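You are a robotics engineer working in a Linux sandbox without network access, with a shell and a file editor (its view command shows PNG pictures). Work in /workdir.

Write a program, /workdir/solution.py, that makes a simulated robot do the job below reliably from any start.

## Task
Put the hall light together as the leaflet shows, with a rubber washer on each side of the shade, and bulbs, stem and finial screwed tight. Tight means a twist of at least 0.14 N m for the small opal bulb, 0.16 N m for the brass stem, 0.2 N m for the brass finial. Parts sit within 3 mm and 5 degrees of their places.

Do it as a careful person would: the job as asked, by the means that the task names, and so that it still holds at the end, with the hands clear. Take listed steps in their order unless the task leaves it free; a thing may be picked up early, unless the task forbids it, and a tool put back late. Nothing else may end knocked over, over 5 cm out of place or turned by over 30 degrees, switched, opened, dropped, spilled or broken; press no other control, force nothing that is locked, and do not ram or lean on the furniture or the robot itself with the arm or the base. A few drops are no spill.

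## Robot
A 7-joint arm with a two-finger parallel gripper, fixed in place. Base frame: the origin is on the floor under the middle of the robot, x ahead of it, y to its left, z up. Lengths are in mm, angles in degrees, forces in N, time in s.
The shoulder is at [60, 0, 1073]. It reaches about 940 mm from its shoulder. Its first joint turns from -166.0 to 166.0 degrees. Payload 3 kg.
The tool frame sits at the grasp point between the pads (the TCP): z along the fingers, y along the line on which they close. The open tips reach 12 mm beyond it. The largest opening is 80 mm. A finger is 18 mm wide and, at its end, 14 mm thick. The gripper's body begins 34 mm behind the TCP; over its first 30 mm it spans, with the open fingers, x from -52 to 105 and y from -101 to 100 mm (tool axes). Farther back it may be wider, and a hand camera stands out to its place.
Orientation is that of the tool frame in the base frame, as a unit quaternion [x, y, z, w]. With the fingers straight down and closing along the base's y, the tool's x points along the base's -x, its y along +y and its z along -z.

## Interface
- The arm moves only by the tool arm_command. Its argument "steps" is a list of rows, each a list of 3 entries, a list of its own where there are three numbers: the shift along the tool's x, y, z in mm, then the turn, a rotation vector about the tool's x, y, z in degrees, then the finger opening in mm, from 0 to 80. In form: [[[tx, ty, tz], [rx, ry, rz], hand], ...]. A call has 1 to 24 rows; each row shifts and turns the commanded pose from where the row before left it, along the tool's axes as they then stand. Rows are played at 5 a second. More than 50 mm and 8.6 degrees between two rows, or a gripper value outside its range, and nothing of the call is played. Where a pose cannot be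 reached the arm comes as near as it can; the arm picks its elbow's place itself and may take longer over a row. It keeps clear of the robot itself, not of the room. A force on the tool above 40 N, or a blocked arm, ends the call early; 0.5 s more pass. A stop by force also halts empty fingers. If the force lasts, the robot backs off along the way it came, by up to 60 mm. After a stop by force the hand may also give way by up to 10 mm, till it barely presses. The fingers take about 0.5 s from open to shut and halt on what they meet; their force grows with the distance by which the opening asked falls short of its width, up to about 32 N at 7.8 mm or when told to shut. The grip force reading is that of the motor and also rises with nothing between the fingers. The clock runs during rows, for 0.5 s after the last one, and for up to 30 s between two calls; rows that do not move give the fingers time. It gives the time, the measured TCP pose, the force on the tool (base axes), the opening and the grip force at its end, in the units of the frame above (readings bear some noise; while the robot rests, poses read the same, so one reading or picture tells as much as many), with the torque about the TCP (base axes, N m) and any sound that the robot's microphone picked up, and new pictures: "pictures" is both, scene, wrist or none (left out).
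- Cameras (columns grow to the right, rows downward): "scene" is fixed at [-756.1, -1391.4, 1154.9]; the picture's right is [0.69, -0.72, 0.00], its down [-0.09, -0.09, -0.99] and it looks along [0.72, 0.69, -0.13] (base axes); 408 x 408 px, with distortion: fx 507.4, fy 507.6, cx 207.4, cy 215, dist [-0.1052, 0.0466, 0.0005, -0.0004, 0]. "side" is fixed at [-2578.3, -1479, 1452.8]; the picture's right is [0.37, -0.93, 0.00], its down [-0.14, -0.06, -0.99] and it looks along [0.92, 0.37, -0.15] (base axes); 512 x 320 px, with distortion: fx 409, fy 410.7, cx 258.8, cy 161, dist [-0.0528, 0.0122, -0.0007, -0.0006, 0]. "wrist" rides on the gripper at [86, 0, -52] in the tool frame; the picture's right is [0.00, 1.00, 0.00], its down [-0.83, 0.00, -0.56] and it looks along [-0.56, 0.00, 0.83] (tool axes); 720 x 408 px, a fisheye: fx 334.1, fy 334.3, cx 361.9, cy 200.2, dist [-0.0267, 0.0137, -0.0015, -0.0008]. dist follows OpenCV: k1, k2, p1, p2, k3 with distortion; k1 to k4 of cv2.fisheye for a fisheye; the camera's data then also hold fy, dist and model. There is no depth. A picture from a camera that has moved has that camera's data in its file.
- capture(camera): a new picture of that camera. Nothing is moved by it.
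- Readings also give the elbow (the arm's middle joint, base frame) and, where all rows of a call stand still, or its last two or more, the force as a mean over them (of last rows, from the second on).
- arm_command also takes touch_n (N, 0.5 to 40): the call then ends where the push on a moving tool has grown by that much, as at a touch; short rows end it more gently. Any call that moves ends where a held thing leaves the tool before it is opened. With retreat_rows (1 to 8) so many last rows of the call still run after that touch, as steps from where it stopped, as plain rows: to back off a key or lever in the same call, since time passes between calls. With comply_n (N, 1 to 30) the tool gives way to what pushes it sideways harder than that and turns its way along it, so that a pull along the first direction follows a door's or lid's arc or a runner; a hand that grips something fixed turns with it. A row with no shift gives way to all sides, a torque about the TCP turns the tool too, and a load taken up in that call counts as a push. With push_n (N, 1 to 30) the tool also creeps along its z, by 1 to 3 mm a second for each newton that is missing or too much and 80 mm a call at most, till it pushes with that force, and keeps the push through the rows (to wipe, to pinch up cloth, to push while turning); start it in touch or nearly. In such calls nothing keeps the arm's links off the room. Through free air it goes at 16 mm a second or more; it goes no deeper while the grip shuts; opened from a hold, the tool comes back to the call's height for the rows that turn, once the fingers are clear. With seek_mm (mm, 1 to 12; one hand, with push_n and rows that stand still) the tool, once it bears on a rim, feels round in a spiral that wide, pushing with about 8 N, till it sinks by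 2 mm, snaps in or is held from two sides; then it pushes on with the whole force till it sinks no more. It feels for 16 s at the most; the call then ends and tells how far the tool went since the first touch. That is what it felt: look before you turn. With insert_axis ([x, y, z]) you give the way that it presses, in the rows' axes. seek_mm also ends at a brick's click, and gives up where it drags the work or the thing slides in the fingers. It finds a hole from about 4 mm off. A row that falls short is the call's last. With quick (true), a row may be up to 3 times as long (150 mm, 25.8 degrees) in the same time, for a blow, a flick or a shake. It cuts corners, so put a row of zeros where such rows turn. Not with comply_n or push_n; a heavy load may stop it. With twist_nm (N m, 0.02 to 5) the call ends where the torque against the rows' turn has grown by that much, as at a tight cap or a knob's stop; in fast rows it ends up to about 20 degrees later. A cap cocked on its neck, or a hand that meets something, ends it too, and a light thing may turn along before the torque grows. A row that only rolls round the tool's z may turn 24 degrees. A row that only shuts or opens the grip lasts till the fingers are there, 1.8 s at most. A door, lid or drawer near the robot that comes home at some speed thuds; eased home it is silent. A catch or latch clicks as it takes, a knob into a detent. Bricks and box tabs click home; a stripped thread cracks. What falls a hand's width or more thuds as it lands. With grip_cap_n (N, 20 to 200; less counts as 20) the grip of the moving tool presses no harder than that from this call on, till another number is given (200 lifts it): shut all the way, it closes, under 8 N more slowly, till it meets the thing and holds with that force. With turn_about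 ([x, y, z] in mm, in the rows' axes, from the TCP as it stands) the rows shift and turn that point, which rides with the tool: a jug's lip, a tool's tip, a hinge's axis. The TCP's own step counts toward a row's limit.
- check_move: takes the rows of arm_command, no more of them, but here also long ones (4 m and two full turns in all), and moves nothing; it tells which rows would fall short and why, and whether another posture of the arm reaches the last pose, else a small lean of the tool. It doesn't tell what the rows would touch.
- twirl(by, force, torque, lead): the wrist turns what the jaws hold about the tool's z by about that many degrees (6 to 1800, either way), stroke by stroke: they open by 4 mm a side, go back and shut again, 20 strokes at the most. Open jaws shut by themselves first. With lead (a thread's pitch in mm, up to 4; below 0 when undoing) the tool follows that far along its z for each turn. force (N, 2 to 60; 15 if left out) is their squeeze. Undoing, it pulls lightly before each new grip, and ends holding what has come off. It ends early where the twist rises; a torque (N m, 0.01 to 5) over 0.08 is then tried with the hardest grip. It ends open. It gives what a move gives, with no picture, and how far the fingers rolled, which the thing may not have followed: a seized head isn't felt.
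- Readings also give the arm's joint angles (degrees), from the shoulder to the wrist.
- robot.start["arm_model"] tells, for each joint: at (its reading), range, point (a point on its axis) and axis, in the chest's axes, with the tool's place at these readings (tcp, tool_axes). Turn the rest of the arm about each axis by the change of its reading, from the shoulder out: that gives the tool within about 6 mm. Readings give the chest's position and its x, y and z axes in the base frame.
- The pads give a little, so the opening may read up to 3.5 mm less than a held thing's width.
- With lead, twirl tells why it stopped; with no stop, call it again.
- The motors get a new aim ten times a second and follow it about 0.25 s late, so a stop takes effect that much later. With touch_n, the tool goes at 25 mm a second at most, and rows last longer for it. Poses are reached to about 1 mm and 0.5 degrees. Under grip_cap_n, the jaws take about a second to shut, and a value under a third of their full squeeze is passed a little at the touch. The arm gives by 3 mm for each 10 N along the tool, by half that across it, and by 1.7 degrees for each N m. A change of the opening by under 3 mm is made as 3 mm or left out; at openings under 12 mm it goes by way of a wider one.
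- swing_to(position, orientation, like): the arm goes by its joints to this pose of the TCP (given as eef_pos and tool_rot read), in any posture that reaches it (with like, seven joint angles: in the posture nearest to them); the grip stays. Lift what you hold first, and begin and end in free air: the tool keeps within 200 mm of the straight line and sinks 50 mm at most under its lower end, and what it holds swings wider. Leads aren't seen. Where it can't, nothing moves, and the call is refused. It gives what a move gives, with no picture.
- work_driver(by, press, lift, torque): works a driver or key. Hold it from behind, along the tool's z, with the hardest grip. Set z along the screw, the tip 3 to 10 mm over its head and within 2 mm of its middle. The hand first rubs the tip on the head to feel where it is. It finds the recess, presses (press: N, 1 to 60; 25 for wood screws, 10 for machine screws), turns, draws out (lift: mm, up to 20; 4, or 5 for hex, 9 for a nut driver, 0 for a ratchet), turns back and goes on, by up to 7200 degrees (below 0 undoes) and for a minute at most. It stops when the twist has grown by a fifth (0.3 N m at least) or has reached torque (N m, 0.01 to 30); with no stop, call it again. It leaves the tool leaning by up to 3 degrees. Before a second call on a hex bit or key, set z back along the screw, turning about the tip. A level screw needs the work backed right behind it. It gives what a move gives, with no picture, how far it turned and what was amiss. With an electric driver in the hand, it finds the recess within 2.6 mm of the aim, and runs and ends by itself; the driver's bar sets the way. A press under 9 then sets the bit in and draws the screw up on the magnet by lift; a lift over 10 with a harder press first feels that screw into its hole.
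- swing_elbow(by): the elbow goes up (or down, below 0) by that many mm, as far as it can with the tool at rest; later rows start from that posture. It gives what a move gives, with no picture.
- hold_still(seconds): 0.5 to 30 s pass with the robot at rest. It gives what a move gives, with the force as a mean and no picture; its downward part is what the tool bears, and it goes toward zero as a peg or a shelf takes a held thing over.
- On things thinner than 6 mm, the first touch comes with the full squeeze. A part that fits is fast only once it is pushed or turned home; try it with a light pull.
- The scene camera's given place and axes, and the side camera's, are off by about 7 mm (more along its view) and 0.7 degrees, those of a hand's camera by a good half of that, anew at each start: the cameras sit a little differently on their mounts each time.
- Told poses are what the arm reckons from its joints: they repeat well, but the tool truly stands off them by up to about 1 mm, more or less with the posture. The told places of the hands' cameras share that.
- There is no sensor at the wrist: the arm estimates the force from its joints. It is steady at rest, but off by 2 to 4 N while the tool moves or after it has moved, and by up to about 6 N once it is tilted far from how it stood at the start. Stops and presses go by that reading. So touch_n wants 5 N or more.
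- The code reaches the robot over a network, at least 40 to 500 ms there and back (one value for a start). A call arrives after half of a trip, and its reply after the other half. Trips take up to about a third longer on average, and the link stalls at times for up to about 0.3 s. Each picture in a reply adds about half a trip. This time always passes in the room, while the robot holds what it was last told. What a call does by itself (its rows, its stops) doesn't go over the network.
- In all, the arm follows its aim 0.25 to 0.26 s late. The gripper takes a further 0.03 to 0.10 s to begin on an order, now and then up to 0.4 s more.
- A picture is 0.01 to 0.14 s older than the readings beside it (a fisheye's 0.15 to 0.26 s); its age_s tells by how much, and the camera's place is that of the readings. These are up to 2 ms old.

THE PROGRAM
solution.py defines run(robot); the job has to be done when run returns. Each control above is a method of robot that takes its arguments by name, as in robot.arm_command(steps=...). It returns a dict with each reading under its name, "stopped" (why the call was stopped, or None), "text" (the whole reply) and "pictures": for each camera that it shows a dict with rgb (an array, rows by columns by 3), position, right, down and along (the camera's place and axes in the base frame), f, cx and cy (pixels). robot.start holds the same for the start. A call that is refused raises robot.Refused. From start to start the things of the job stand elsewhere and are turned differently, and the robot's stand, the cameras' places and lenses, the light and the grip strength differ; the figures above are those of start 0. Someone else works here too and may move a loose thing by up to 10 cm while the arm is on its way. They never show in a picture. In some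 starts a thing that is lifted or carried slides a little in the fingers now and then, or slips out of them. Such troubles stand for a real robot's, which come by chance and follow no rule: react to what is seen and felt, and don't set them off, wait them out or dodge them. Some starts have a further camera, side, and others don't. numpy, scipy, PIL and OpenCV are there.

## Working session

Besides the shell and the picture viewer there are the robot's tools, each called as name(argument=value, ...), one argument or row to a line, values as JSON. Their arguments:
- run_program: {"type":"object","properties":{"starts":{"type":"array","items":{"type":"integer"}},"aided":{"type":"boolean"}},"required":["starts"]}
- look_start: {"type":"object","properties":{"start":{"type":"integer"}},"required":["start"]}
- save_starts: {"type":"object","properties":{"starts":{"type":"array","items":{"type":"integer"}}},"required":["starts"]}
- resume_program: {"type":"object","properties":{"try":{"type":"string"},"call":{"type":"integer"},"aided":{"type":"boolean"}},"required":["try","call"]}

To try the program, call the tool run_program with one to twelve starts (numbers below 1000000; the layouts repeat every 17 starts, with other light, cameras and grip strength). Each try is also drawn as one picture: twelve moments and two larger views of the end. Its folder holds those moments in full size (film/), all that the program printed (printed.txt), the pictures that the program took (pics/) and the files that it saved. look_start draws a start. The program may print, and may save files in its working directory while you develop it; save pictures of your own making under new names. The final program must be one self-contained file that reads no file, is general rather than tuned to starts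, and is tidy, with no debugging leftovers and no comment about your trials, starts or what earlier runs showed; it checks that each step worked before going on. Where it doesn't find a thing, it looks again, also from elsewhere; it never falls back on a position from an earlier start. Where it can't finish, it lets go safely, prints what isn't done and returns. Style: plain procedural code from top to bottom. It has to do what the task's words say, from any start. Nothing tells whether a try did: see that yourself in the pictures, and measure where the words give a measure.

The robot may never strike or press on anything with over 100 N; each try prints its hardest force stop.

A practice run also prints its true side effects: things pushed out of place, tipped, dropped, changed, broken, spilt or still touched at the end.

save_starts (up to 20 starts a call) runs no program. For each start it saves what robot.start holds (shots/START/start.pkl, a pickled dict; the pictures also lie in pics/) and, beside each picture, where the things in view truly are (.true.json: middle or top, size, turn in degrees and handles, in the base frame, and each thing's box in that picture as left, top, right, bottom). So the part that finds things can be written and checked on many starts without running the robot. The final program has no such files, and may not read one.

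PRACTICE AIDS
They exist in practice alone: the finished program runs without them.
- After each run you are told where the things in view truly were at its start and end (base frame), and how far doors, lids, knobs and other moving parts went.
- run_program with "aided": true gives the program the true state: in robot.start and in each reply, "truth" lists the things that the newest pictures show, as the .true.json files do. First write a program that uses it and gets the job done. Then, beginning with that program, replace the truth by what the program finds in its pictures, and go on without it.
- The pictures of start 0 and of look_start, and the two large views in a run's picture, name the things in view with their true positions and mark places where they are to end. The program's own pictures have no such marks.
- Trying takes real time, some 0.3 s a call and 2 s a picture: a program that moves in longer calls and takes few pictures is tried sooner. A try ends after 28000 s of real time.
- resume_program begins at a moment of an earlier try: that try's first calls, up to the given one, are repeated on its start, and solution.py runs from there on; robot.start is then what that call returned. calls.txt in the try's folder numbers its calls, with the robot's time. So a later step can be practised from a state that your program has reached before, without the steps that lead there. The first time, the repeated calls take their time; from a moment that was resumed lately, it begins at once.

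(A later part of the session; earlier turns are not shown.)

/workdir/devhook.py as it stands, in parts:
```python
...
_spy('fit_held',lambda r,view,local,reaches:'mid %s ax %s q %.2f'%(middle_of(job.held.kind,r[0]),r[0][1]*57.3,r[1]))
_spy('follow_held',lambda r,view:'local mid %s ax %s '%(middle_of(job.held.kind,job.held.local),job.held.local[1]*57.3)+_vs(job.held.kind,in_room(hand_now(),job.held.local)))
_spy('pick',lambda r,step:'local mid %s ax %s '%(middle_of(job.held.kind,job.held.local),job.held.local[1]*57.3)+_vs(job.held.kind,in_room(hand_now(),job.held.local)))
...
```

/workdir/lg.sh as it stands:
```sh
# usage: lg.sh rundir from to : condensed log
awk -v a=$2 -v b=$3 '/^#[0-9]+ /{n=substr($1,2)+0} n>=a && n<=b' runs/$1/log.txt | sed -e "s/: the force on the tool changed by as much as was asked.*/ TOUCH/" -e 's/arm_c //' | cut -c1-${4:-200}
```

```bash
cd /workdir; sh lg.sh 023_start3 186 204 260; for s in 0 2 5 7 13; do echo "== $s"; grep -E 'END|lower True|follow_held|twirl' runs/023_start$s/log.txt | sed -e 's/local mid.*\] \([a-z]*\) \[.*ERR/\1 ERR/' -e "s/.*rolled: \([0-9]*\).*/R\1/" -e 's/lower True foot/F/; s/follow_held//; s/  */ /g' | tr '\n' ' '; echo; done
```

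```text
#186 picture 
#187 662s 20 h 80.0 [504.8, -93.5, 906.4] tilt 0 F [0.1, 0.2, 0.1] op 80.0 J [3, 1, -15, 146, 0, 33, -33] 
#188 picture 
    find_parts shade [520.4 -87.6 811. ] t1 ERR [-0.6 -0.6 -0. ] t1
    plan_grasp [520.4 -87.6 871. ] tilt 0 grip (112, 66) fits True
#189 666s 7 h 66.0 [520.6, -87.7, 916.2] tilt 0 F [-0.5, 0.6, -0.9] op 65.9 J [4, 1, -15, 143, 0, 36, -11] 
#190 picture 
#191 671s 17 8 h 66.0 [520.4, -87.6, 870.9] tilt 0 F [0.5, 0.0, -0.7] op 65.9 J [9, 8, -19, 144, 5, 29, -15] 
    lower False 
#192 673s 2 h 0.0 [519.9, -86.9, 870.9] tilt 0 F [-1.5, 0.5, 1.0] op 50.0 J [9, 8, -19, 144, 5, 29, -15] 
#193 picture 
    fit_held mid [-0.9 -0.  63.8] ax [  1.5   0.3 -57.3] q 0.89
    pick local mid [-0.8  0.  63.9] ax [  0.2   0.  -57.3] shade [520.5 -86.9 811. ] t0 ERR [-0.5  0.1 -0. ] t0
#194 677s 16 h 0.0 [520.0, -87.8, 1038.6] tilt 0 F [-0.3, 0.3, 0.2] op 0.0 J [8, -12, -18, 136, -4, 55, -7] ['heard: thud', 'stopped in row 5: the held thing left the tool; the commanded pose is now the measured one']
>>> shade: the arm was stopped on its way (stopped in row 5: the held thing left the tool; the commanded pose is now the measured one)
#195 679s 2 h 66.0 [520.4, -87.5, 1038.7] tilt 0 F [0.6, 0.2, -0.7] op 65.9 J [8, -12, -18, 136, -4, 55, -7] 
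#196 680s 3 h 66.0 [520.3, -88.0, 1083.5] tilt 0 F [0.4, 0.6, -1.5] op 65.9 J [8, -15, -18, 132, -5, 62, -7] 
#197 684s 13 h 80.0 [573.3, 218.3, 915.0] tilt 0 F [0.2, 0.8, -0.7] op 80.0 J [23, 14, 0, 125, 0, 41, 14] 
#198 picture shade [522, -87, 811] y-158 t0
#199 690s 20 h 80.0 [600.2, 205.8, 915.5] tilt 0 F [-0.4, -0.2, -2.0] op 80.0 J [7, 17, 14, 121, -6, 42, -98] 
#200 picture 
    seen_at 8.0 q 0.46 ev 0.51 shade [589.9 218.7 818.9] t5 ERR [ 67.9 305.7   7.9] t5
    fit_pan [589.5 220.1 752. ] yaw 360.2 q 0.88
#201 693s 5 h 80.0 [599.3, 205.4, 915.4] tilt 0 F [-0.3, 0.2, -1.2] op 80.0 J [7, 17, 14, 121, -6, 42, -98] 
#202 picture 
#203 698s 20 h 80.0 [573.4, 217.5, 915.6] tilt 0 F [0.3, -0.3, -1.1] op 80.0 J [22, 14, 1, 125, -1, 40, 15] 
#204 picture 
    seen_at 9.8 q 0.45 ev 0.51 shade [589.7 220.4 820.5] t6 ERR [ 67.7 307.4   9.5] t6
    fit_pan [589.4 220.1 752. ] yaw 360.2 q 0.89
>>> shade: done
=== step upper washer at call 204 real 724
== 0
 bulb ERR [0.6 1.1 1.8] t-1  F [32.6 33. 24.5] R1031  bulb ERR [-0.3 0.1 1.1] t-1  F [-32.2 -33. 24.1] R1080 R1  stem ERR [-0.3 -0. -0.3] t-1  F [ 0.3 -0.6 13.8] R1080 R362  washer ERR [-0.4 -0.1 0. ] t0  F [ 0.7 -0.9 119.2]  shade ERR [-1. -0.3 -0.1] t0  F [-0.3 0.4 7.8]  washer ERR [0.2 0.4 0.5] t0  F [ 0.2 -0.3 128.6]  disc ERR [ 0.2 -0.2 -0. ] t0  F [ -0.1 -0.1 151.4]  disc ERR [ 0.2 0.1 -0.1] t-1  F [ 0.9 0. 148.8]  disc ERR [ 0.3 -0.6 0.3] t-1  F [ 2.6 -0.2 129.7]  finial ERR [1.5 0. 1.8] t0  F [ 0.8 -0.1 148.2] R1080 R940 R164 END real 1023 
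== 2
 bulb ERR [0.4 0.5 1.2] t0  F [-0.3 45. 24.3] R1033  bulb ERR [0.6 0.9 1.3] t-1  F [ 0.2 -45.1 24.7] R1080 R1  stem ERR [-0.7 0.8 -0.6] t0  F [ 0.6 0.2 14.2] R1080 R342  washer ERR [ 0.1 0.2 -0.1] t-1  washer ERR [-0.1 0.1 0.1] t-1  F [ 0.5 0.9 117.4]  shade ERR [-0.9 0.8 -0.5] t1  shade ERR [-0. 1.2 -0.9] t0  F [ 0.7 -0.2 8. ]  washer ERR [-0.3 0.5 -0.9] t-1  F [ 0.6 0.3 130.1]  disc ERR [0.2 0.7 0.2] t0  F [ 0.1 -0.1 131.6]  finial ERR [-0.7 0.1 0.6] t0  F [ 0. 1.2 146.9] R1080 R930 R148 END real 1145 
== 5
 F [-177.6 392.9 11.2]  bulb ERR [-0.5 0.4 -0.3] t-1  F [ 1.5 44. 28.5]  bulb ERR [-0.4 0.2 0.4] t-1  F [ 1. 44.6 24.4] R1031  bulb ERR [0. 0. 0.7] t-1  F [ 1.4 -45.8 24.1] R1080 R0  stem ERR [-0.6 0.7 -0.5] t0  F [ 0.2 -0.4 13.7] R1080 R336  washer ERR [-0.4 -0.5 -0.6] t0  F [ 0.5 -0.3 117.6]  shade ERR [-1.2 0.1 -0.9] t0  F [-0.1 -0.5 7.4]  washer ERR [-0.6 -0.7 -0.3] t0  F [ 0.1 -0.2 129.8]  disc ERR [-0.8 0.5 -1.7] t0  F [ 0.3 0.2 128.4]  finial ERR [-0.9 0.7 0.6] t0  F [ 0.7 -1.2 147. ] R1080 R940 R216 END real 1161 
== 7
 bulb ERR [-0.8 -0.3 0.2] t-1  F [-32.1 32.1 24. ] R1080 R2  bulb ERR [-0.8 -0.5 1. ] t-1  F [ 31.4 -32. 24.8] R1031  stem ERR [-0.5 -0. 0.2] t0  F [-0.8 -0.1 15.1] R1080 R346  washer ERR [-0.3 -0.5 -1.2] t-1  F [ -0.5 -0.3 117. ]  shade ERR [ 0.4 0.1 -1.8] t0  F [ 0.6 -0.2 7.2]  washer ERR [ 0. 0.4 -1.6] t0  F [ 0.4 0.6 149.6]  washer ERR [-0.3 0.5 -0.7] t0  F [ 0.6 0.3 149.4]  washer ERR [ 0. -0.3 -1.7] t0  F [ 2.6 0.1 150.8]  washer ERR [-1. -0.4 -1.6] t-1  F [ 0.8 1.9 150.9]  washer ERR [-0.6 -0.3 -1.7] t0  F [ -1.2 1.8 150.3]  washer ERR [-0.6 0. -1.6] t0  F [ -0.9 0.3 129.4]  disc ERR [ 0.6 -0.6 -0.6] t0  F [ 0.6 0. 129.3]  finial ERR [ 1.2 -0.1 -1.4] t0  F [ 0.5 -0.1 150. ]  finial ERR [ 0.5 0.4 -1.4] t0  F [ 0.7 -0.6 146.2] R1080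 R940 R149 END real 1183 
== 13
 bulb ERR [-0.6 -0.3 1.1] t-1  F [ 1.1 45.2 24.2] R1036  bulb ERR [ 0.5 -0.5 0.7] t-2  F [ 0.5 -45.2 24.4] R1036  F [-184.2 33.5 3.6]  stem ERR [-0.7 0.3 -1.1] t-1  F [ 0.7 -0.4 13.1] R1080 R352  washer ERR [-0.8 0.7 -1. ] t-1  washer ERR [-0.8 0.4 -0.6] t-1  F [ -0. -0.8 117.2]  shade ERR [-0.1 0.6 -0.4] t0  F [ 0.2 -0.1 7.4]  washer ERR [-0.4 0.7 -1.2] t-1  F [ 0.2 0.2 129.5]  disc ERR [-0.6 -0.1 -0.7] t-2  F [ -0.3 -0.3 130.3]  finial ERR [ 0.4 -0.2 -0.8] t0  F [ 1.3 -0. 146.4] R1080 R940 R184 END real 1082 
```

```bash
cd /workdir; ls; wc -l src/*.py; cat b.sh; cat src/10_base.py src/20_vision.py
```

```text
__pycache__
b.sh
cal4.npy
dev.py
devhook.py
fit0.py
fit1.py
found.pkl
geo.py
kin.py
last.sh
lg.sh
lib0.py
m.py
mont.py
pics
runs
shots
solution.py
src
src_old1
start0
t1.py
t10.py
t11.py
t12.py
t13.py
t14.py
t15.py
t2.py
t3.py
t4.py
t5.py
t6.py
t7.py
t8.py
t9.py
truth.py
v
x.py
  181 src/10_base.py
  195 src/20_vision.py
  138 src/30_arm.py
  177 src/40_pan.py
  104 src/50_parts.py
  201 src/60_plan.py
  302 src/70_work.py
 1298 total
cd /workdir; cat src/[1-8]*.py devhook.py > solution.py; python3 -m py_compile solution.py
"""Assemble the hall light: bulbs, stem, washer, shade, washer, trim disc, finial.

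All parts are bodies of revolution. A pose is a pair (foot, axis): the middle of the end that
finally points down, and the unit vector from there along the part. Lengths are in mm.
"""
from types import SimpleNamespace

import cv2
import numpy as np
from scipy.linalg import block_diag
from scipy.spatial.transform import Rotation

UP = np.array([0.0, 0.0, 1.0])

# colour: its class in pictures. middle: the height of the middle of its bulk. rests: the slopes of its axis
# at rest. profile: its outline as (radius, height) from the foot.
PARTS = {
    "shade": dict(colour="white", middle=55, rests=(90,), profile=[
        (0, 0), (94.7, 0), (94.7, 48), (80, 54), (80, 90), (54, 95), (54, 103), (26, 106), (26, 118), (0, 118)]),
    "bulb": dict(colour="white", middle=56, rests=(13, 90), profile=[
        (0, 0), (5, 0), (12.3, 4.5), (12.3, 20), (13.2, 21), (14.4, 27), (17.3, 34), (20.8, 42), (23, 49),
        (23.5, 56), (22.2, 64), (17.6, 72), (9.3, 77.8), (0, 79.8)]),
    "stem": dict(colour="brass", middle=102, rests=(6, 90), profile=[
        (0, 0), (3.8, 0), (4.9, 1.2), (4.9, 96), (14.8, 96), (14.8, 108), (4.9, 108), (4.9, 140.5), (3.5, 142),
        (0, 142)]),
    "disc": dict(colour="brass", middle=3.5, rests=(90,), profile=[
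        (0, 0), (21.8, 0), (21.8, 7), (15, 9.7), (6, 11), (0, 11)]),
    "finial": dict(colour="brass", middle=6, rests=(90, -21), profile=[
        (0, 0), (13.3, 0), (13.3, 12), (9, 15.5), (5, 18), (5, 21), (7.3, 25), (4.8, 29.5), (0, 32)]),
    "washer": dict(colour="black", middle=2, rests=(90,), profile=[
        (0, 0), (15.9, 0), (15.9, 4), (0, 4)]),
    "pan": dict(colour="brass", middle=10, profile=[
        (0, 0), (114.3, 0), (115.6, 3), (115.6, 7.5), (112, 14), (104, 22.7), (0, 22.7)]),
}

# Ways to grip each part, the best first: at which height, how wide it is there, how far the fingers open
# for it, how far beyond the TCP it may be held, how far from square the fingers may close on it, and
# whether that grip is good for fitting the part or only for moving it.
GRIPS = {
    "shade": [dict(height=112, width=52, gape=66, depths=(7,), skew=0, fits=True)],
    "bulb": [dict(height=56, width=47, gape=58, depths=(1, 6), skew=15, fits=True),
             dict(height=56, width=47, gape=80, depths=(1, 9), skew=48, fits=False)],
    "stem": [dict(height=102, width=30, gape=41, depths=(3, 6, 9), skew=0, fits=True),
             dict(height=126, width=10, gape=24, depths=(4, 8), skew=0, fits=True),
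             dict(height=72, width=10, gape=24, depths=(5, 9), skew=0, fits=False),
             dict(height=45, width=10, gape=24, depths=(5, 9), skew=0, fits=False)],
    "disc": [dict(height=3.5, width=44, gape=55, depths=(6, 8, 10), skew=0, fits=True)],
    "finial": [dict(height=6, width=27, gape=38, depths=(4, 7.5, 10), skew=0, fits=True)],
    "washer": [dict(height=2, width=32, gape=43, depths=(7, 9, 10.8), skew=0, fits=True)],
}

# The leaflet's steps. seat: where the foot ends, in the pan's frame. mouth: the foot's height where the
# part meets its hole or the stem. stand: its height when let go there. For screwed parts, thread is
# the pitch, the torque to tighten to (N m) and the TCP's height over the foot while turning.
STEPS = [
    dict(name="left bulb", kind="bulb", seat=(0, 45, 13.5), mouth=34, stand=24.5, thread=(3.6, 0.28, 56)),
    dict(name="right bulb", kind="bulb", seat=(0, -45, 13.5), mouth=34, stand=24.5, thread=(3.6, 0.28, 56)),
    dict(name="stem", kind="stem", seat=(0, 0, 10), mouth=22, stand=14, thread=(1.0, 0.3, 111)),
    dict(name="lower washer", kind="washer", seat=(0, 0, 118), mouth=152, stand=118, thread=None),
    dict(name="shade", kind="shade", seat=(0, 0, 8), mouth=38, stand=8, thread=None),
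    dict(name="upper washer", kind="washer", seat=(0, 0, 126), mouth=152, stand=126, thread=None),
    dict(name="trim disc", kind="disc", seat=(0, 0, 130), mouth=152, stand=130, thread=None),
    dict(name="finial", kind="finial", seat=(0, 0, 141), mouth=152, stand=146, thread=(1.0, 0.35, 14)),
]
STEM_TOP = 152
SHADE_HOLE = 114
ATTEMPTS = 8

# The holes of the first three steps in the pan's frame: the middle of the mouth and its radius.
HOLES = [(np.array([0.0, 45.0, 34.0]), 13.2), (np.array([0.0, -45.0, 34.0]), 13.2), (np.array([0.0, 0.0, 22.0]), 5.1)]

# The board in the frame that the pan has at first: x away from the robot, y to the left.
BOARD_SPAN = ((-200, 140), (-420, 420))
BOARD_THICKNESS = 12

# Upright cylinders as (x, y, radius, height): the board's rings, tube and pegs, and what stands in the pan.
BOARD_POSTS = [(-130, 190, 21, 16), (-130, 275, 21, 16), (70, 185, 12, 35), (70, 275, 12, 8), (70, 275, 4, 26),
               (-30, 190, 8, 8), (-30, 190, 4, 20), (-30, 260, 8, 8), (-30, 260, 4, 20)]
PAN_POSTS = [(0, 0, 116, 12), (0, 0, 110, 23), (0, 0, 99, 5), (0, 45, 19, 34), (0, -45, 19, 34), (0, 0, 10, 22)]

# The hand camera in the tool frame; the columns are its right, down and viewing directions.
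CAMERA_AT = np.array([86.5, 0.0, -52.0])
CAMERA_AXES = np.array([[0, -0.8268, -0.5625], [1, 0, 0], [0, -0.5625, 0.8268]])

# Boxes around the hand as (x, y, z) spans in the tool frame; the fingers' y counts from the pad's face.
HAND_BOXES = [((-24, 24), (-104, 104), (-60, -32)), ((-33, 33), (-104, 104), (-105, -60)),
              ((-54, -28), (-19, 19), (-84, -40)), ((25, 85), (-14, 14), (-102, -66)),
              ((76, 106), (-17, 17), (-88, -44)), ((106, 121), (-17, 17), (-88, -54)),
              ((-60, 60), (-60, 60), (-260, -105))]
FINGER_BOXES = [((-9, 9), (0, 14), (-8, 12)), ((-10, 10), (2, 22), (-18, -8)), ((-11, 11), (8, 32), (-40, -18))]

job = SimpleNamespace(aim=(np.zeros(3), np.eye(3)), hand=80.0, mount=np.zeros(6), heights=None,
                      fitted=[], loose=[], held=None, failed=[], turned=0.0)


# ---------------------------------------------------------------- geometry

def unit(v):
    v = np.asarray(v, float)
    return v / (np.linalg.norm(v, axis=-1, keepdims=True) + 1e-12)


def turn(rotvec):
    return Rotation.from_rotvec(rotvec, degrees=True).as_matrix()


def heading(azimuth, elevation=0.0):
    a, e = np.broadcast_arrays(np.radians(azimuth), np.radians(elevation))
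    return np.stack([np.cos(a) * np.cos(e), np.sin(a) * np.cos(e), np.sin(e)], -1)


def azimuth_of(v):
    return np.degrees(np.arctan2(v[..., 1], v[..., 0]))


def angle_between(a, b):
    return np.degrees(np.arccos(np.clip(np.sum(unit(a) * unit(b), -1), -1, 1)))


def turn_onto(a, b):
    """The least rotation that takes direction a to direction b."""
    return turn(unit(np.cross(a, b)) * angle_between(a, b)[..., None])


def frame(z, x):
    """Axes with the given z, and with x as near to the given one as can be."""
    z = unit(z)
    x = unit(x - z * (z @ x))
    return np.column_stack([x, np.cross(z, x), z])


def frame_about(axis):
    return frame(axis, np.eye(3)[np.argmin(np.abs(axis))])


def radius_at(kind, height):
    r, h = np.array(PARTS[kind]["profile"], float).T
    return np.interp(height, h + 1e-4 * np.arange(len(h)), r, left=-1, right=-1)


def surface(kind, pose, step):
    """Points on a part, ring by ring, at most about one step apart."""
    foot, axis = pose
    profile = np.array(PARTS[kind]["profile"], float)
    rings = np.vstack([np.linspace(a, b, int(np.linalg.norm(b - a) / step) + 1, endpoint=False)
                       for a, b in zip(profile, profile[1:])] + [profile[-1]])
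    count = max(16, int(2 * np.pi * profile[:, 0].max() / step))
    circle = heading(np.arange(count) * 360 / count) @ frame_about(axis).T
    return foot + rings[:, 1, None, None] * axis + rings[:, 0, None, None] * circle


def middle_of(kind, pose):
    return pose[0] + PARTS[kind]["middle"] * pose[1]


def in_tool(hand, pose):
    return (pose[0] - hand[0]) @ hand[1], pose[1] @ hand[1]


def in_room(hand, local):
    return hand[0] + hand[1] @ local[0], hand[1] @ local[1]


def on_pan(spot):
    return job.pan + turn(job.pan_yaw * UP) @ spot


def placed(step, height):
    """The pose of a step's part over its seat, with the foot at this height."""
    return on_pan([*step["seat"][:2], height]), UP


def fitted_parts():
    return [(step["kind"], (on_pan(step["seat"]), UP)) for step in job.fitted]


def resting(kind, floor, axis):
    """The pose with this axis that touches a level floor and has its middle over the given spot."""
    foot = floor - PARTS[kind]["middle"] * axis * [1, 1, 0]
    r, h = np.array(PARTS[kind]["profile"], float).T
    return foot - UP * np.min(h * axis[2] - r * np.hypot(*axis[:2])), axis


# ---------------------------------------------------------------- pictures

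def aim_view(view, mount):
    """Put the camera where it really is: its told place plus the error of its mount."""
    view["eye"] = view["told_eye"] + view["told_axes"] @ mount[:3]
    view["axes"] = view["told_axes"] @ turn(mount[3:])


def project(view, points):
    q = (points - view["eye"]) @ view["axes"]
    r = np.hypot(q[..., 0], q[..., 1]) + 1e-9
    t = np.minimum(np.arctan2(r, q[..., 2]), 1.45)
    k = view["dist"]
    scale = t * (1 + t ** 2 * (k[0] + t ** 2 * (k[1] + t ** 2 * (k[2] + t ** 2 * k[3])))) / r
    return np.stack([view["cx"] + view["f"] * scale * q[..., 0], view["cy"] + view["fy"] * scale * q[..., 1]], -1)


def sample(image, pixels):
    flat = pixels.reshape(-1, 2).astype(np.float32)
    padded = np.concatenate([flat, np.zeros((-len(flat) % 512, 2), np.float32)]).reshape(-1, 512, 2)
    values = cv2.remap(image, padded, None, cv2.INTER_LINEAR).reshape((-1,) + image.shape[2:])
    return values[:len(flat)].reshape(pixels.shape[:-1] + image.shape[2:])


def box_corners(x, y, z):
    return np.array([(a, b, c) for a in x for b in y for c in z], float)


def clear_mask(view, opening):
    """1 where the picture shows the room rather than the hand or the lens's dark rim."""
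    mask = np.zeros(view["rgb"].shape[:2], np.uint8)
    cv2.circle(mask, (int(view["cx"]), int(view["cy"])), int(1.05 * view["f"]), 1, -1)
    mask[:2] = mask[-2:] = 0
    for side in (-1, 1):
        def box(x, y, z):
            return box_corners(x, side * (opening / 2 + np.array(y)), z)
        pad = box((-10, 10), (-1, 15), (-10, 13))
        link = np.vstack([box((-10, 10), (2, 15), (-8,)), box((-12, 12), (8, 31), (-25, -40))])
        body = box_corners((-20, 25), (side * 20, side * 100), (-33, -40))
        for solid in (pad, link, body):
            pixels = project(view, view["tcp"] + solid @ view["rot"].T)
            cv2.fillConvexPoly(mask, cv2.convexHull(pixels.astype(np.int32)), 0)
    return mask.astype(np.float32)


def make_view(picture, tcp, rot, opening):
    view = {key: picture[key] for key in ("f", "fy", "cx", "cy", "dist")}
    axes = np.column_stack([picture[key] for key in ("right", "down", "along")])
    view.update(told_eye=np.array(picture["position"], float), told_axes=Rotation.from_matrix(axes).as_matrix(),
                tcp=tcp, rot=rot, rgb=cv2.GaussianBlur(picture["rgb"].astype(np.float32), (0, 0), 0.6))
    aim_view(view, job.mount)
    view["clear"] = view["free"] = clear_mask(view, opening)
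    view["things"] = fitted_parts() + ([(job.held.kind, in_room((tcp, rot), job.held.local))] if job.held else [])
    classify(view)
    return view


def ramp(x, zero, one):
    return np.clip((x - zero) / (one - zero), 0, 1).astype(np.float32)


def classify(view):
    """Sort pixels by warmth (yellow over blue), which shadows hardly change."""
    red, green, blue = np.moveaxis(view["rgb"] + 4, 2, 0)
    warmth = np.log((red + green) / 2 / blue)
    light = (red + green + blue) / 3
    clear = view["clear"] > 0
    woody = clear & (warmth > 0.22) & (warmth < 0.65) & (light > 70)
    bluish = clear & (warmth > -0.55) & (warmth < -0.15) & (light > 60)
    wood = np.median(warmth[woody]) if woody.sum() > 3000 else 0.4
    bench = np.median(warmth[bluish]) if bluish.sum() > 3000 else wood - 0.68
    level = np.median(light[woody]) if woody.sum() > 3000 else 160
    grey = wood - 0.5 * (wood - bench)
    neutral = ramp(warmth, wood - 0.08, grey + 0.08) * ramp(warmth, bench + 0.08, grey - 0.14)
    view["white"] = neutral * ramp(light, 0.3 * level, 0.5 * level)
    view["black"] = ramp(warmth, wood - 0.08, grey + 0.05) * ramp(light, 0.6 * level, 0.45 * level)
    view["brass"] = ramp(warmth, wood + 0.15, wood + 0.45)
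    view["wood"] = ramp(np.abs(warmth - wood), 0.22, 0.12)
    view["bench"] = ramp(np.abs(warmth - bench), 0.2, 0.1)
    view["dark"] = (1.5 * np.log(255 / light)).astype(np.float32)


# ---------------------------------------------------------------- fitting outlines to pictures

def outline(kind, pose, view):
    """Points on a part's outline as the view sees it, with their outward normals."""
    foot, axis = pose
    profile = np.array(PARTS[kind]["profile"], float)
    axes = frame(axis, view["eye"] - foot + 1e-6)
    eye = (view["eye"] - foot) @ axes
    gap = max(0.6, 2.5 * np.linalg.norm(eye) / view["f"])
    sides = np.diff(profile, axis=0)
    facing = unit(sides[:, ::-1] * [1, -1])
    points, normals = [], []

    def around(radial, axial, phi):
        return np.column_stack(np.broadcast_arrays(radial * np.cos(phi), radial * np.sin(phi), axial))

    for i, ((r, h), (nr, nh)) in enumerate(zip(profile, facing)):
        lean = nr * r + nh * (h - eye[2])
        if abs(lean) < abs(nr) * eye[0]:
            count = max(1, int(np.linalg.norm(sides[i]) / gap))
            along = profile[i] + np.outer((np.arange(count) + 0.5) / count, sides[i])
            for phi in np.arccos(lean / (nr * eye[0])) * np.array([[1.0], [-1.0]]):
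                points.append(around(along[:, 0], along[:, 1], phi))
                normals.append(np.repeat(around(nr, nh, phi), count, 0))
        if i:
            phi = np.arange(0, 2 * np.pi, gap / r)
            ring, one, two = around(r, h, phi), around(*facing[i - 1], phi), around(nr, nh, phi)
            a, b = np.sum(one * (ring - eye), 1), np.sum(two * (ring - eye), 1)
            points.append(ring[a * b < 0])
            normals.append(unit(np.abs(b)[:, None] * one + np.abs(a)[:, None] * two)[a * b < 0])
    points, normals = np.vstack(points), np.vstack(normals)
    reach = np.linspace(-1, 1, 90)[:, None, None] * min(profile[-1, 1] + 2 * profile[:, 0].max(), 130)
    rays = points + 0.4 * normals + reach * unit(points - eye)
    outer = ~(np.hypot(rays[..., 0], rays[..., 1]) < radius_at(kind, rays[..., 2])).any(0)
    return foot + points[outer] @ axes.T, normals[outer] @ axes.T


def rim(centre, radius, view, axis=UP):
    """Points on a circle, with the normals that point outward in the picture."""
    axes = frame_about(axis)
    radial = heading(np.arange(0, 360, 7.5)) @ axes.T
    points = centre + radius * radial
    normals = unit(np.cross(np.cross(axis, radial), points - view["eye"]))
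    return points, normals * np.sign(np.sum(normals * radial, 1))[:, None]


def hidden(view, points, kind):
    """Which points lie behind fitted or held parts of other kinds."""
    behind = np.zeros(len(points), bool)
    rays = points + np.linspace(0.004, 0.9, 120)[:, None, None] * (view["eye"] - points)
    for other, (foot, axis) in view["things"]:
        if other != kind:
            local = (rays - foot) @ frame_about(axis)
            behind |= (np.hypot(local[..., 0], local[..., 1]) < radius_at(other, local[..., 2])).any(0)
    return behind


def find_edges(view, points, normals, colour, reach, any_edge=0.0):
    """Search along the normals for where the colour ends: (spots, weights, in view, mm per pixel).

    any_edge (0 to 1) lets an edge count that has the same colour class on both sides.
    """
    size = np.linalg.norm(points - view["eye"], axis=1) / view["f"]
    steps = np.arange(-reach - 2, reach + 2.1, 0.5)
    pixels = project(view, points[:, None] + normals[:, None] * (size[:, None] * steps)[..., None])
    share, rgb, clear = (sample(view[key], pixels) for key in (colour, "rgb", "clear"))
    slope = np.linalg.norm(rgb[:, 3:-5] - rgb[:, 5:-3], axis=2)
    drop = np.maximum(share[:, :-8] - share[:, 8:], any_edge * ramp(slope, 2, 8))
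    drop *= clear[:, :-8] * clear[:, 8:] > 0.9
    steps = steps[4:-4]
    score = drop * slope * np.exp(-0.5 * (steps / reach) ** 2)
    rows, best = np.arange(len(points)), np.clip(score.argmax(1), 1, len(steps) - 2)
    a, b, c = (score[rows, best + k] for k in (-1, 0, 1))
    shift = steps[best] + 0.25 * np.clip((c - a) / np.maximum(2 * b - a - c, 1e-6), -1, 1)
    weights = ramp(drop[rows, best], 0.1, 0.5) * (b >= np.maximum(a, c))
    return points + normals * (size * shift)[:, None], weights, clear[:, clear.shape[1] // 2] > 0.9, size


def fit_part(kind, pose, views, slack=8 * np.eye(3), lean=20.0, reaches=(10, 7, 5, 3, 2.5, 2), any_edge=0.0):
    """Move a pose until the part's outline lies on the pictures' edges.

    The columns of slack (mm) and lean (degrees) say how far the given pose may be off.
    Returns the pose and the share of the outline in view that found an edge.
    """
    part = PARTS[kind]
    middle0, axis0 = pose[0] + part["middle"] * pose[1], pose[1]
    middle, axis, quality = middle0, axis0, 0.0
    stiffness = 3 * np.linalg.inv(block_diag(slack @ slack.T, lean ** 2, lean ** 2, 0.15 ** 2))
    for reach in reaches:
        across = frame_about(axis)[:, :2]
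        rows, misses, weights, seen = [], [], [], 0
        for view in views:
            points, normals = outline(kind, (middle - part["middle"] * axis, axis), view)
            spots, weight, visible, size = find_edges(view, points, normals, part["colour"], reach, any_edge)
            visible &= ~hidden(view, points, kind)
            lever = np.radians(np.cross(points - middle, normals) @ across)
            rows.append(np.column_stack([normals / size[:, None], lever / size[:, None], np.ones(len(size))]))
            misses.append(np.sum((spots - points) * normals, 1) / size)
            weights.append(weight * visible)
            seen += visible.sum()
        rows, misses, weights = np.vstack(rows), np.concatenate(misses), np.concatenate(weights)
        if seen < 20:
            return pose, 0.0
        back = np.concatenate([middle0 - middle, np.degrees(np.cross(axis, axis0) @ across), [0]])
        step = np.zeros(6)
        for _ in range(6):
            trust = weights / (1 + ((misses - rows @ step) / (0.35 * reach)) ** 2) ** 2
            step = np.linalg.solve((rows.T * trust) @ rows + stiffness, (rows.T * trust) @ misses + stiffness @ back)
        middle, axis = middle + step[:3], turn(across @ step[3:5]) @ axis
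        quality = np.sum(weights * (np.abs(misses - rows @ step) < 1.3)) / seen
    return (middle - part["middle"] * axis, axis), quality
```

```bash
cd /workdir; cat src/30_arm.py src/40_pan.py src/50_parts.py
```

```text
# ---------------------------------------------------------------- the arm

SHOULDER = np.array([60.0, 0.0, 1073.0])
FINGERS_DOWN = np.diag([-1.0, 1.0, -1.0])


def tool_axes(lean, yaw):
    """Fingers down, turned by yaw about the vertical, then tipped by the level rotation vector lean."""
    return turn(lean) @ turn(np.multiply.outer(yaw, UP)) @ FINGERS_DOWN


def lean_and_yaw(tcp, rot):
    """The inverse of tool_axes, with the yaw on the branch that the last joint can reach."""
    lean = unit(np.cross(-UP, rot[..., 2])) * angle_between(-UP, rot[..., 2])[..., None]
    yaw = azimuth_of(-(turn(-lean) @ rot)[..., 0])
    outward = azimuth_of(tcp - SHOULDER)
    return lean, outward + (yaw - outward + 135) % 360 - 135


def upright(tcp, roll):
    """Fingers down, with the camera rolled by that much from the robot's side of the hand."""
    return tool_axes(np.zeros(3), azimuth_of(tcp - SHOULDER) + roll)


def path_through(poses, mm=40.0, degrees=7.5):
    """The poses one row apart that lead from the first given pose through the others."""
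    path = []
    for (tcp0, rot0), (tcp1, rot1) in zip(poses, poses[1:]):
        (lean0, yaw0), (lean1, yaw1) = lean_and_yaw(tcp0, rot0), lean_and_yaw(tcp1, rot1)
        swing = np.hypot(np.linalg.norm(lean1 - lean0), yaw1 - yaw0)
        count = int(np.ceil(max(np.linalg.norm(tcp1 - tcp0) / mm, swing / degrees, 1e-3)))
        for s in np.arange(1, count + 1) / count:
            path.append((tcp0 + s * (tcp1 - tcp0), tool_axes(lean0 + s * (lean1 - lean0), yaw0 + s * (yaw1 - yaw0))))
    return path


def rows_for(start, path):
    rows = []
    for (tcp0, rot0), (tcp1, rot1) in zip([start] + path, path):
        spin = Rotation.from_matrix(rot0.T @ rot1).as_rotvec(degrees=True)
        rows.append([((tcp1 - tcp0) @ rot0).tolist(), spin.tolist(), float(job.hand)])
    return rows


def read(reply, stopped=False):
    """Keep a reply's readings, and let them draw job.aim, the estimate of the commanded pose, after them."""
    job.reply, job.opening = reply, reply["opening"]
    job.tcp = np.array(reply["eef_pos"], float)
    job.rot = Rotation.from_quat(reply["tool_rot"]).as_matrix()
    gap, spin = job.tcp - job.aim[0], Rotation.from_matrix(job.rot @ job.aim[1].T).as_rotvec(degrees=True)
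    stopped = stopped or reply["stopped"] or np.linalg.norm(gap) > 8
    job.aim = (job.aim[0] + gap * (1 if stopped else 0.3), turn(spin * (1 if spin @ spin > 4 else 0.3)) @ job.aim[1])
    return not stopped


def move(*poses, mm=40.0, degrees=7.5, rest=0, **options):
    """Go through the poses, then stand for so many rows. Returns False where it was stopped or fell short."""
    path = path_through([job.aim, *poses], mm, degrees)
    path += (path or [job.aim])[-1:] * rest
    while path:
        batch, path = path[:24], path[24:]
        rows = rows_for(job.aim, batch)
        job.aim = batch[-1]
        if not read(job.robot.arm_command(steps=rows, **options)):
            return False
    return True


def shift(offset, **options):
    return move((job.aim[0] + offset, job.aim[1]), **options)


def fingers(opening, **options):
    job.hand = min(opening, 80.0)
    move(rest=2, **options)


def look():
    """A picture from the hand camera; the arm must have come to rest."""
    reply = job.robot.capture(camera="wrist")
    return make_view(reply["pictures"]["wrist"], job.tcp, job.rot, job.opening)


def forward(joints):
    """Tool poses for rows of joint angles, with the joints' axes and a point on each."""
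    model = job.robot.start["arm_model"]
    rot = np.tile(np.eye(3), (len(joints), 1, 1))
    origin = np.tile(np.array(job.robot.start["chest position"], float), (len(joints), 1))
    axes, points = [], []
    for i in range(7):
        axis, point = unit(model["axis"][i]), np.array(model["point"][i])
        spin, angle = np.cross(np.eye(3), axis), np.radians(joints[:, i, None, None] - model["at"][i])
        axes.append(rot @ axis)
        points.append(origin + rot @ point)
        rot = rot @ (np.eye(3) + np.sin(angle) * spin + (1 - np.cos(angle)) * (spin @ spin))
        origin = points[-1] - rot @ point
    tool = Rotation.from_matrix(np.array(model["tool_axes"]).T).as_matrix()
    return origin + rot @ np.array(model["tcp"]), rot @ tool, np.stack(axes, 1), np.stack(points, 1)


def postures(poses):
    """Elbow-up joint angles for tool poses, and by how many mm each falls short."""
    tcp, rot = (np.array(column) for column in zip(*poses))
    joints = np.tile([0.0, 25.0, 0.0, 110.0, 0.0, 45.0, 0.0], (len(poses), 1))
    joints[:, 0] = azimuth_of(tcp - SHOULDER)
    joints[:, 6] = joints[:, 0] - lean_and_yaw(tcp, rot)[1]
    for _ in range(24):
        at, facing, axes, points = forward(joints)
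        error = np.hstack([tcp - at, 100 * np.cross(facing, rot, axis=1).sum(2)])
        rates = np.concatenate([np.cross(axes, at[:, None] - points), 200 * axes], 2)
        rates[:, 2] = 0
        normal = rates @ rates.transpose(0, 2, 1) + 100 * np.eye(7)
        step = np.degrees(np.linalg.solve(normal, rates @ error[..., None])[..., 0])
        joints += step / np.maximum(1, np.abs(step).max(1, keepdims=True) / 20)
        joints[:, 3] = np.maximum(joints[:, 3], 27)
    return joints, np.linalg.norm(error, axis=1)


def strain(poses):
    """For each tool pose, 0 where the arm takes it with ease, 10 and more where it should not try."""
    joints, short = postures(poses)
    elbow, twist, bend, roll = joints[:, 3:].T
    excess = np.array([(45 - elbow) / 10, (elbow - 160) / 4, (np.abs(twist) - 70) / 14, (14 - bend) / 6,
                       (roll - 70) / 10, (-175 - roll) / 8, (short - 1) / 0.5])
    return np.minimum(np.sum(np.maximum(excess, 0) ** 2, 0), 100)


def raise_elbow():
    """Twirling winds the elbow aside; swing it back up. The hand must be in free air."""
    if abs(job.reply["joint angles"][2]) > 20:
        tcp, rot = job.aim
        try:
            read(job.robot.swing_to(position=tcp.tolist(), orientation=Rotation.from_matrix(rot).as_quat().tolist(),
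                                    like=postures([job.aim])[0][0].tolist()))
        except job.robot.Refused:
            read(job.robot.swing_elbow(by=100))


# ---------------------------------------------------------------- finding the pan and the board

def top_views(views, points, colours):
    """For each colour class, how much of it the views agree on at these points of a level grid."""
    totals, weights = np.zeros((len(colours),) + points.shape[:-1], np.float32), 1e-4
    for view in views:
        pixels = project(view, points)
        ray = view["eye"] - points
        weight = sample(view["free"], pixels) * (300 * ray[..., 2] / np.sum(ray * ray, -1)) ** 2
        totals += [weight * sample(view[colour], pixels) for colour in colours]
        weights = weights + weight
    return (totals / weights).astype(np.float32)


def level_grid(x, y, z=0.0):
    return np.stack(np.broadcast_arrays(*np.meshgrid(x, y, indexing="ij"), z), -1).astype(np.float32)


def matching(image, pattern):
    return cv2.filter2D(image, -1, pattern.astype(np.float32), borderType=cv2.BORDER_CONSTANT)


def spot_pan(views, heights):
    """The best place for a brass ring of the pan's size, and how well it fits."""
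    radius = np.linalg.norm(level_grid(np.arange(-144, 145, 4), np.arange(-144, 145, 4)), axis=2)
    ring, outside, inside, plate = (mask / mask.sum() for mask in (
        abs(radius - 107) < 7, abs(radius - 131) < 9, abs(radius - 81) < 11, radius < 90))
    best, place = 0.0, None
    for height in heights:
        grid = level_grid(np.arange(-200, 1050, 4), np.arange(-950, 950, 4), height + 12)
        brass, white = top_views(views, grid, ("brass", "white"))
        score = matching(brass, ring - outside - inside) * ramp(matching(white, plate), 0, 0.4)
        if score.max() > best:
            best, place = score.max(), grid[np.unravel_index(score.argmax(), score.shape)] - 12 * UP
    return place, best


def spot_sockets(views, centre):
    """The turn of the pan that puts its sockets on dark spots and its label on a yellow one."""
    yaws = np.arange(0.0, 360.0, 2.0)
    patch = level_grid([-5, 0, 5], [-5, 0, 5]).reshape(-1, 3)

    def seen(colour, spot):
        points = centre + (spot + patch) @ turn(np.outer(yaws, UP)).transpose(0, 2, 1)
        return top_views(views, points, (colour,))[0].mean(1)

    return yaws[np.argmax(sum(seen("dark", spot) for spot, _ in HOLES[len(job.fitted):2]) + seen("brass", np.array([-55, 0, 4])))]


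def pan_lines(view, centre, axes, done):
    """The edges that tell where the pan is after so many steps.

    Each is (points, normals, colour, worth, kind, the spot in the pan's frame that they go round).
    """
    points, normals = outline("pan", (centre, UP), view)
    lines = [(points[::4], normals[::4], "brass", 0.15, "pan", UP)]
    for spot, radius in HOLES[done:]:
        lines.append((*rim(centre + axes @ spot, radius, view), "dark", radius / 13, "pan", spot))
    for step in STEPS[:done]:
        if step["kind"] in ("stem", "disc"):
            points, normals = outline(step["kind"], (centre + step["seat"], UP), view)
            high = points[:, 2] > centre[2] + 100
            lines.append((points[high], normals[high], "brass", 1.0, step["kind"], UP))
    return lines


def fit_pan(views, centre, yaw, done, slack, reaches=(10, 7, 5, 3, 2, 2)):
    """Fit the pan's edges. slack says how far its centre, its turn and, if given, the camera's mount may be off.

    Returns the centre, the turn, the mount and the share of the edges in view that were found.
    """
    start = np.concatenate([centre, [yaw], job.mount])
    slack = np.append(slack, [1e-3] * (10 - len(slack)))
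    state, quality = start, 0.0

    def misses(state):
        rows = []
        for view, spot, around, pixels, normals, _ in edges:
            aim_view(view, state[4:])
            rows.append(np.sum((project(view, state[:3] + turn(state[3] * UP) @ spot + around) - pixels) * normals, 1))
        return np.concatenate(rows)

    for reach in reaches:
        axes, edges, seen = turn(state[3] * UP), [], 0
        for view in views:
            aim_view(view, state[4:])
            for points, normals, colour, worth, kind, spot in pan_lines(view, state[:3], axes, done):
                if len(points):
                    spots, weights, visible, _ = find_edges(view, points, normals, colour, reach)
                    worth = worth * (visible & ~hidden(view, points, kind))
                    across = unit(project(view, points + normals) - project(view, points))
                    around = points - state[:3] - axes @ spot
                    edges.append((view, spot, around, project(view, spots), across, worth * weights))
                    seen += worth.sum()
        weights = np.concatenate([edge[-1] for edge in edges])
        for _ in range(4):
            now = misses(state)
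            rates = np.column_stack([(misses(state + 0.01 * step) - now) / 0.01 for step in np.eye(10)])
            trust = weights / (1 + (now / (0.4 * reach)) ** 2) ** 2
            state = state - np.linalg.solve((rates.T * trust) @ rates + np.diag(3 / slack ** 2),
                                            (rates.T * trust) @ now + 3 * (state - start) / slack ** 2)
        quality = (np.sum(weights * (np.abs(misses(state)) < 1.3)) + 4) / (seen + 4)
    return state[:3], state[3], state[4:], quality


def track_pan(views, done, slack):
    """Follow small shifts of the pan. Returns False where it isn't near its last place."""
    centre, yaw, _, quality = fit_pan(views, job.pan, job.pan_yaw, done, (slack, slack, 0.05, slack))
    if quality > 0.35:
        job.pan, job.pan_yaw = centre, yaw
    return quality > 0.35


def watching(target, rot, height):
    """The pose with these tool axes, this high over the target, that has it in the middle of the picture."""
    tcp, ray = target - rot @ CAMERA_AT, rot @ CAMERA_AXES[:, 2]
    return tcp + ray * (target[2] + height - tcp[2]) / ray[2], rot


def travel(goal):
    for _ in range(2):
        if move(*([goal] if job.heights is None else plan_route(goal)), rest=2):
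            return
        if job.reply["stopped"]:
            raise RuntimeError(f"the arm was stopped on its way ({job.reply['stopped']})")
    raise RuntimeError("the arm falls short of a pose")


def look_from(pose):
    travel(pose)
    return look()


def find_pan():
    """Find the pan, and learn from several sides of it how the camera really sits on the hand."""
    views = [make_view(job.robot.start["pictures"]["wrist"], job.tcp, job.rot, job.opening)]
    heights = SHOULDER[2] - np.arange(220, 441, 20)
    centre, score = spot_pan(views, heights)
    for azimuth in (20, -25, -65, 60):
        if score < 0.55:
            tcp = SHOULDER + 400 * heading(azimuth)
            views.append(look_from((tcp, upright(tcp, 0))))
            centre, score = spot_pan(views, heights)
    if score < 0.3:
        raise RuntimeError("the pan is nowhere to be seen")
    views = [look_from(watching(centre, upright(centre, roll), 250)) for roll in (0, 70)]
    centre, _ = spot_pan(views, centre[2] + np.arange(-40, 41, 8))
    centre, yaw, _, _ = fit_pan(views, centre, spot_sockets(views, centre), 0, (30, 30, 0.05, 20), (10, 7, 5))
    stations = [(90, 35, 160), (170, 0, 150), (170, 30, 170), (110, 0, 125), (30, 0, 125), (-55, 0, 125), (-40, 30, 160)]
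    poses = [watching(centre, upright(centre, roll) @ turn([0, pitch, 0]), height) for roll, pitch, height in stations]
    views += [look_from(pose) for pose, cost in zip(poses, strain(poses)) if cost < 3]
    job.pan, job.pan_yaw, job.mount, quality = fit_pan(views, centre, yaw, 0, (30, 30, 20, 20, 4, 4, 8, 0.5, 0.5, 0.5))
    if quality < 0.6:
        raise RuntimeError("the pan's sockets can't be made out")
    job.board, job.board_axes = job.pan, turn(job.pan_yaw * UP)


def overview(stations=((-250, -200, 0), (-250, 110, 0), (-250, 300, 20), (-40, 130, 90), (-40, -110, 90))):
    """Pictures from high above; a station is the camera's place on the board and the way that it faces."""
    views, job.hand = [], 80.0
    for a, b, facing in stations:
        yaw = azimuth_of(job.board_axes[:, 0]) + facing
        out = job.board + job.board_axes @ [a, b, 0] + CAMERA_AT[0] * heading(yaw) - SHOULDER
        tcp = SHOULDER + heading(azimuth_of(out)) * np.clip(np.hypot(*out[:2]), 330, 700) + (out[2] + 270) * UP
        views.append(look_from((tcp, tool_axes(np.zeros(3), yaw))))
    return views


def find_pan_again():
    views = overview()
    centre, score = spot_pan(views, [job.pan[2]])
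    if score < 0.3:
        raise RuntimeError("the pan is nowhere to be seen")
    yaw = spot_sockets(views, centre) if len(job.fitted) < 2 else job.pan_yaw
    job.pan, job.pan_yaw, _, _ = fit_pan(views, centre, yaw, len(job.fitted), (30, 30, 0.05, 5))


# ---------------------------------------------------------------- finding the loose parts

def silhouette(view, kind, pose):
    mask = np.zeros(view["clear"].shape, np.uint8)
    rings = np.round(project(view, surface(kind, pose, 12)) * 4).astype(np.int32)
    for one, two in zip(rings, rings[1:]):
        cv2.fillConvexPoly(mask, cv2.convexHull(np.vstack([one, two])), 1, shift=2)
    return mask


def explain(views, things):
    """Take the pixels of known things out of the search for others."""
    for view in views:
        for kind, pose in things:
            view["free"] = view["free"] * (1 - cv2.dilate(silhouette(view, kind, pose), np.ones((5, 5))))


def evidence(kind, pose, views):
    """How much more of the part's colour there is inside its silhouettes than just around them."""
    sums = np.zeros((2, 3))
    for view in views:
        mask = silhouette(view, kind, pose)
        inside = cv2.erode(mask, np.ones((3, 3))) > 0
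        around = cv2.dilate(mask, np.ones((11, 11))) > cv2.dilate(mask, np.ones((3, 3)))
        for row, region in zip(sums, (inside, around)):
            free = view["free"][region]
            row += [np.sum(free * view[PARTS[kind]["colour"]][region]), free.sum(), view["clear"][region].sum()]
    inside, around = sums[:, 0] / (sums[:, 1] + 20)
    return (inside - 0.6 * around) * ramp(sums[0, 1] / (sums[0, 2] + 1), 0.15, 0.5)


def on_board(points):
    return (points - job.board) @ job.board_axes


def floor_under(points):
    """The height of the board, or of the bench beside it."""
    a, b, _ = np.moveaxis(on_board(points), -1, 0)
    beside = (a < BOARD_SPAN[0][0]) | (a > BOARD_SPAN[0][1]) | (abs(b) > BOARD_SPAN[1][1])
    return job.board[2] - BOARD_THICKNESS * beside


def rating(kind, fit, views):
    """How well a fitted pose is borne out by the pictures, and by having something to rest on."""
    points = surface(kind, fit[0], 6)
    gap = np.min(points[..., 2] - floor_under(points))
    excess = max(-gap - 2, gap - (10 if kind in ("washer", "disc") else 4), 0)
    return fit[1] * evidence(kind, fit[0], views) * (0.5 + 0.5 * np.exp(-(excess / 5) ** 2))


def seeds(kind, views, count, near=None, step=2.5):
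    """Rough poses at which the views show something of this part's colour and shape."""
    if near is None:
        flat = level_grid(np.arange(-330, 260, step), np.arange(-560, 600, step))
        allowed = flat[..., 0] > BOARD_SPAN[0][0] - (0 if kind == "shade" else 70)
    else:
        flat = level_grid(*[np.arange(-200, 200, step)] * 2)
        allowed = np.linalg.norm(flat, axis=2) < 45
        flat = flat + on_board(near) * [1, 1, 0]
    grid = job.board + flat @ job.board_axes.T
    poses, scores, maps = [], [], {}
    for slope in PARTS[kind]["rests"]:
        for azimuth in (0,) if slope == 90 else range(0, 360, 9 if kind == "stem" else 30):
            pose = resting(kind, np.zeros(3), heading(azimuth, slope))
            points = surface(kind, pose, 2).reshape(-1, 3)
            half = int(np.abs(points[:, :2]).max() / step) + 7
            mask = np.zeros((2 * half + 1, 2 * half + 1), np.uint8)
            mask[tuple(np.round(points[:, :2] / step + half).astype(int).T)] = 1
            band = cv2.dilate(mask, np.ones((9, 9))) - cv2.dilate(mask, np.ones((3, 3)))
            for floor in (-12, -2, 8):
                height = round((floor + middle_of(kind, pose)[2]) / 2) * 2
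                if height not in maps:
                    maps[height] = top_views(views, grid + height * UP, (PARTS[kind]["colour"],))[0]
                score = matching(maps[height], mask / mask.sum() - band / band.sum()) * allowed
                peaks = (score >= cv2.dilate(score, np.ones((15, 15)))) & (score > max(0.12, 0.4 * score.max()))
                axis = job.board_axes @ heading(azimuth, slope)
                poses += [(spot + floor * UP, axis) for spot in grid[peaks]]
                scores += list(score[peaks])
    chosen, size = [], 0.6 * PARTS[kind]["profile"][-1][1] + 20
    for spot, axis in (poses[i] for i in np.argsort(scores)[::-1]):
        others = [other for place, other in chosen if np.linalg.norm(place - spot) < size]
        if len(chosen) < count and len(others) < 5 and all(angle_between(axis, other) > 55 for other in others):
            chosen.append((spot, axis))
    return [resting(kind, *seed) for seed in chosen]


def find_parts(kind, views, wanted, guess=None):
    """Up to so many loose parts of one kind, the surest first; with a guessed pose, only around that."""
    lies = len(PARTS[kind]["rests"]) > 1
    reaches = (20, 14, 9, 6, 4, 2) if kind == "shade" else (8, 6, 4, 3, 2)
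    if guess is None:
        starts = seeds(kind, views, wanted * (12 if lies else 4))
    else:
        starts, reaches = [guess] + seeds(kind, views, 5, middle_of(kind, guess)), (12,) + reaches
    fits = [fit_part(kind, start, views, lean=12 if lies else 3, reaches=reaches) for start in starts]
    found = []
    for _ in range(wanted):
        scores = [rating(kind, fit, views) for fit in fits]
        if max(scores, default=0) > 0.25:
            found.append(fits.pop(np.argmax(scores))[0])
            explain(views, [(kind, found[-1])])
    return found
```

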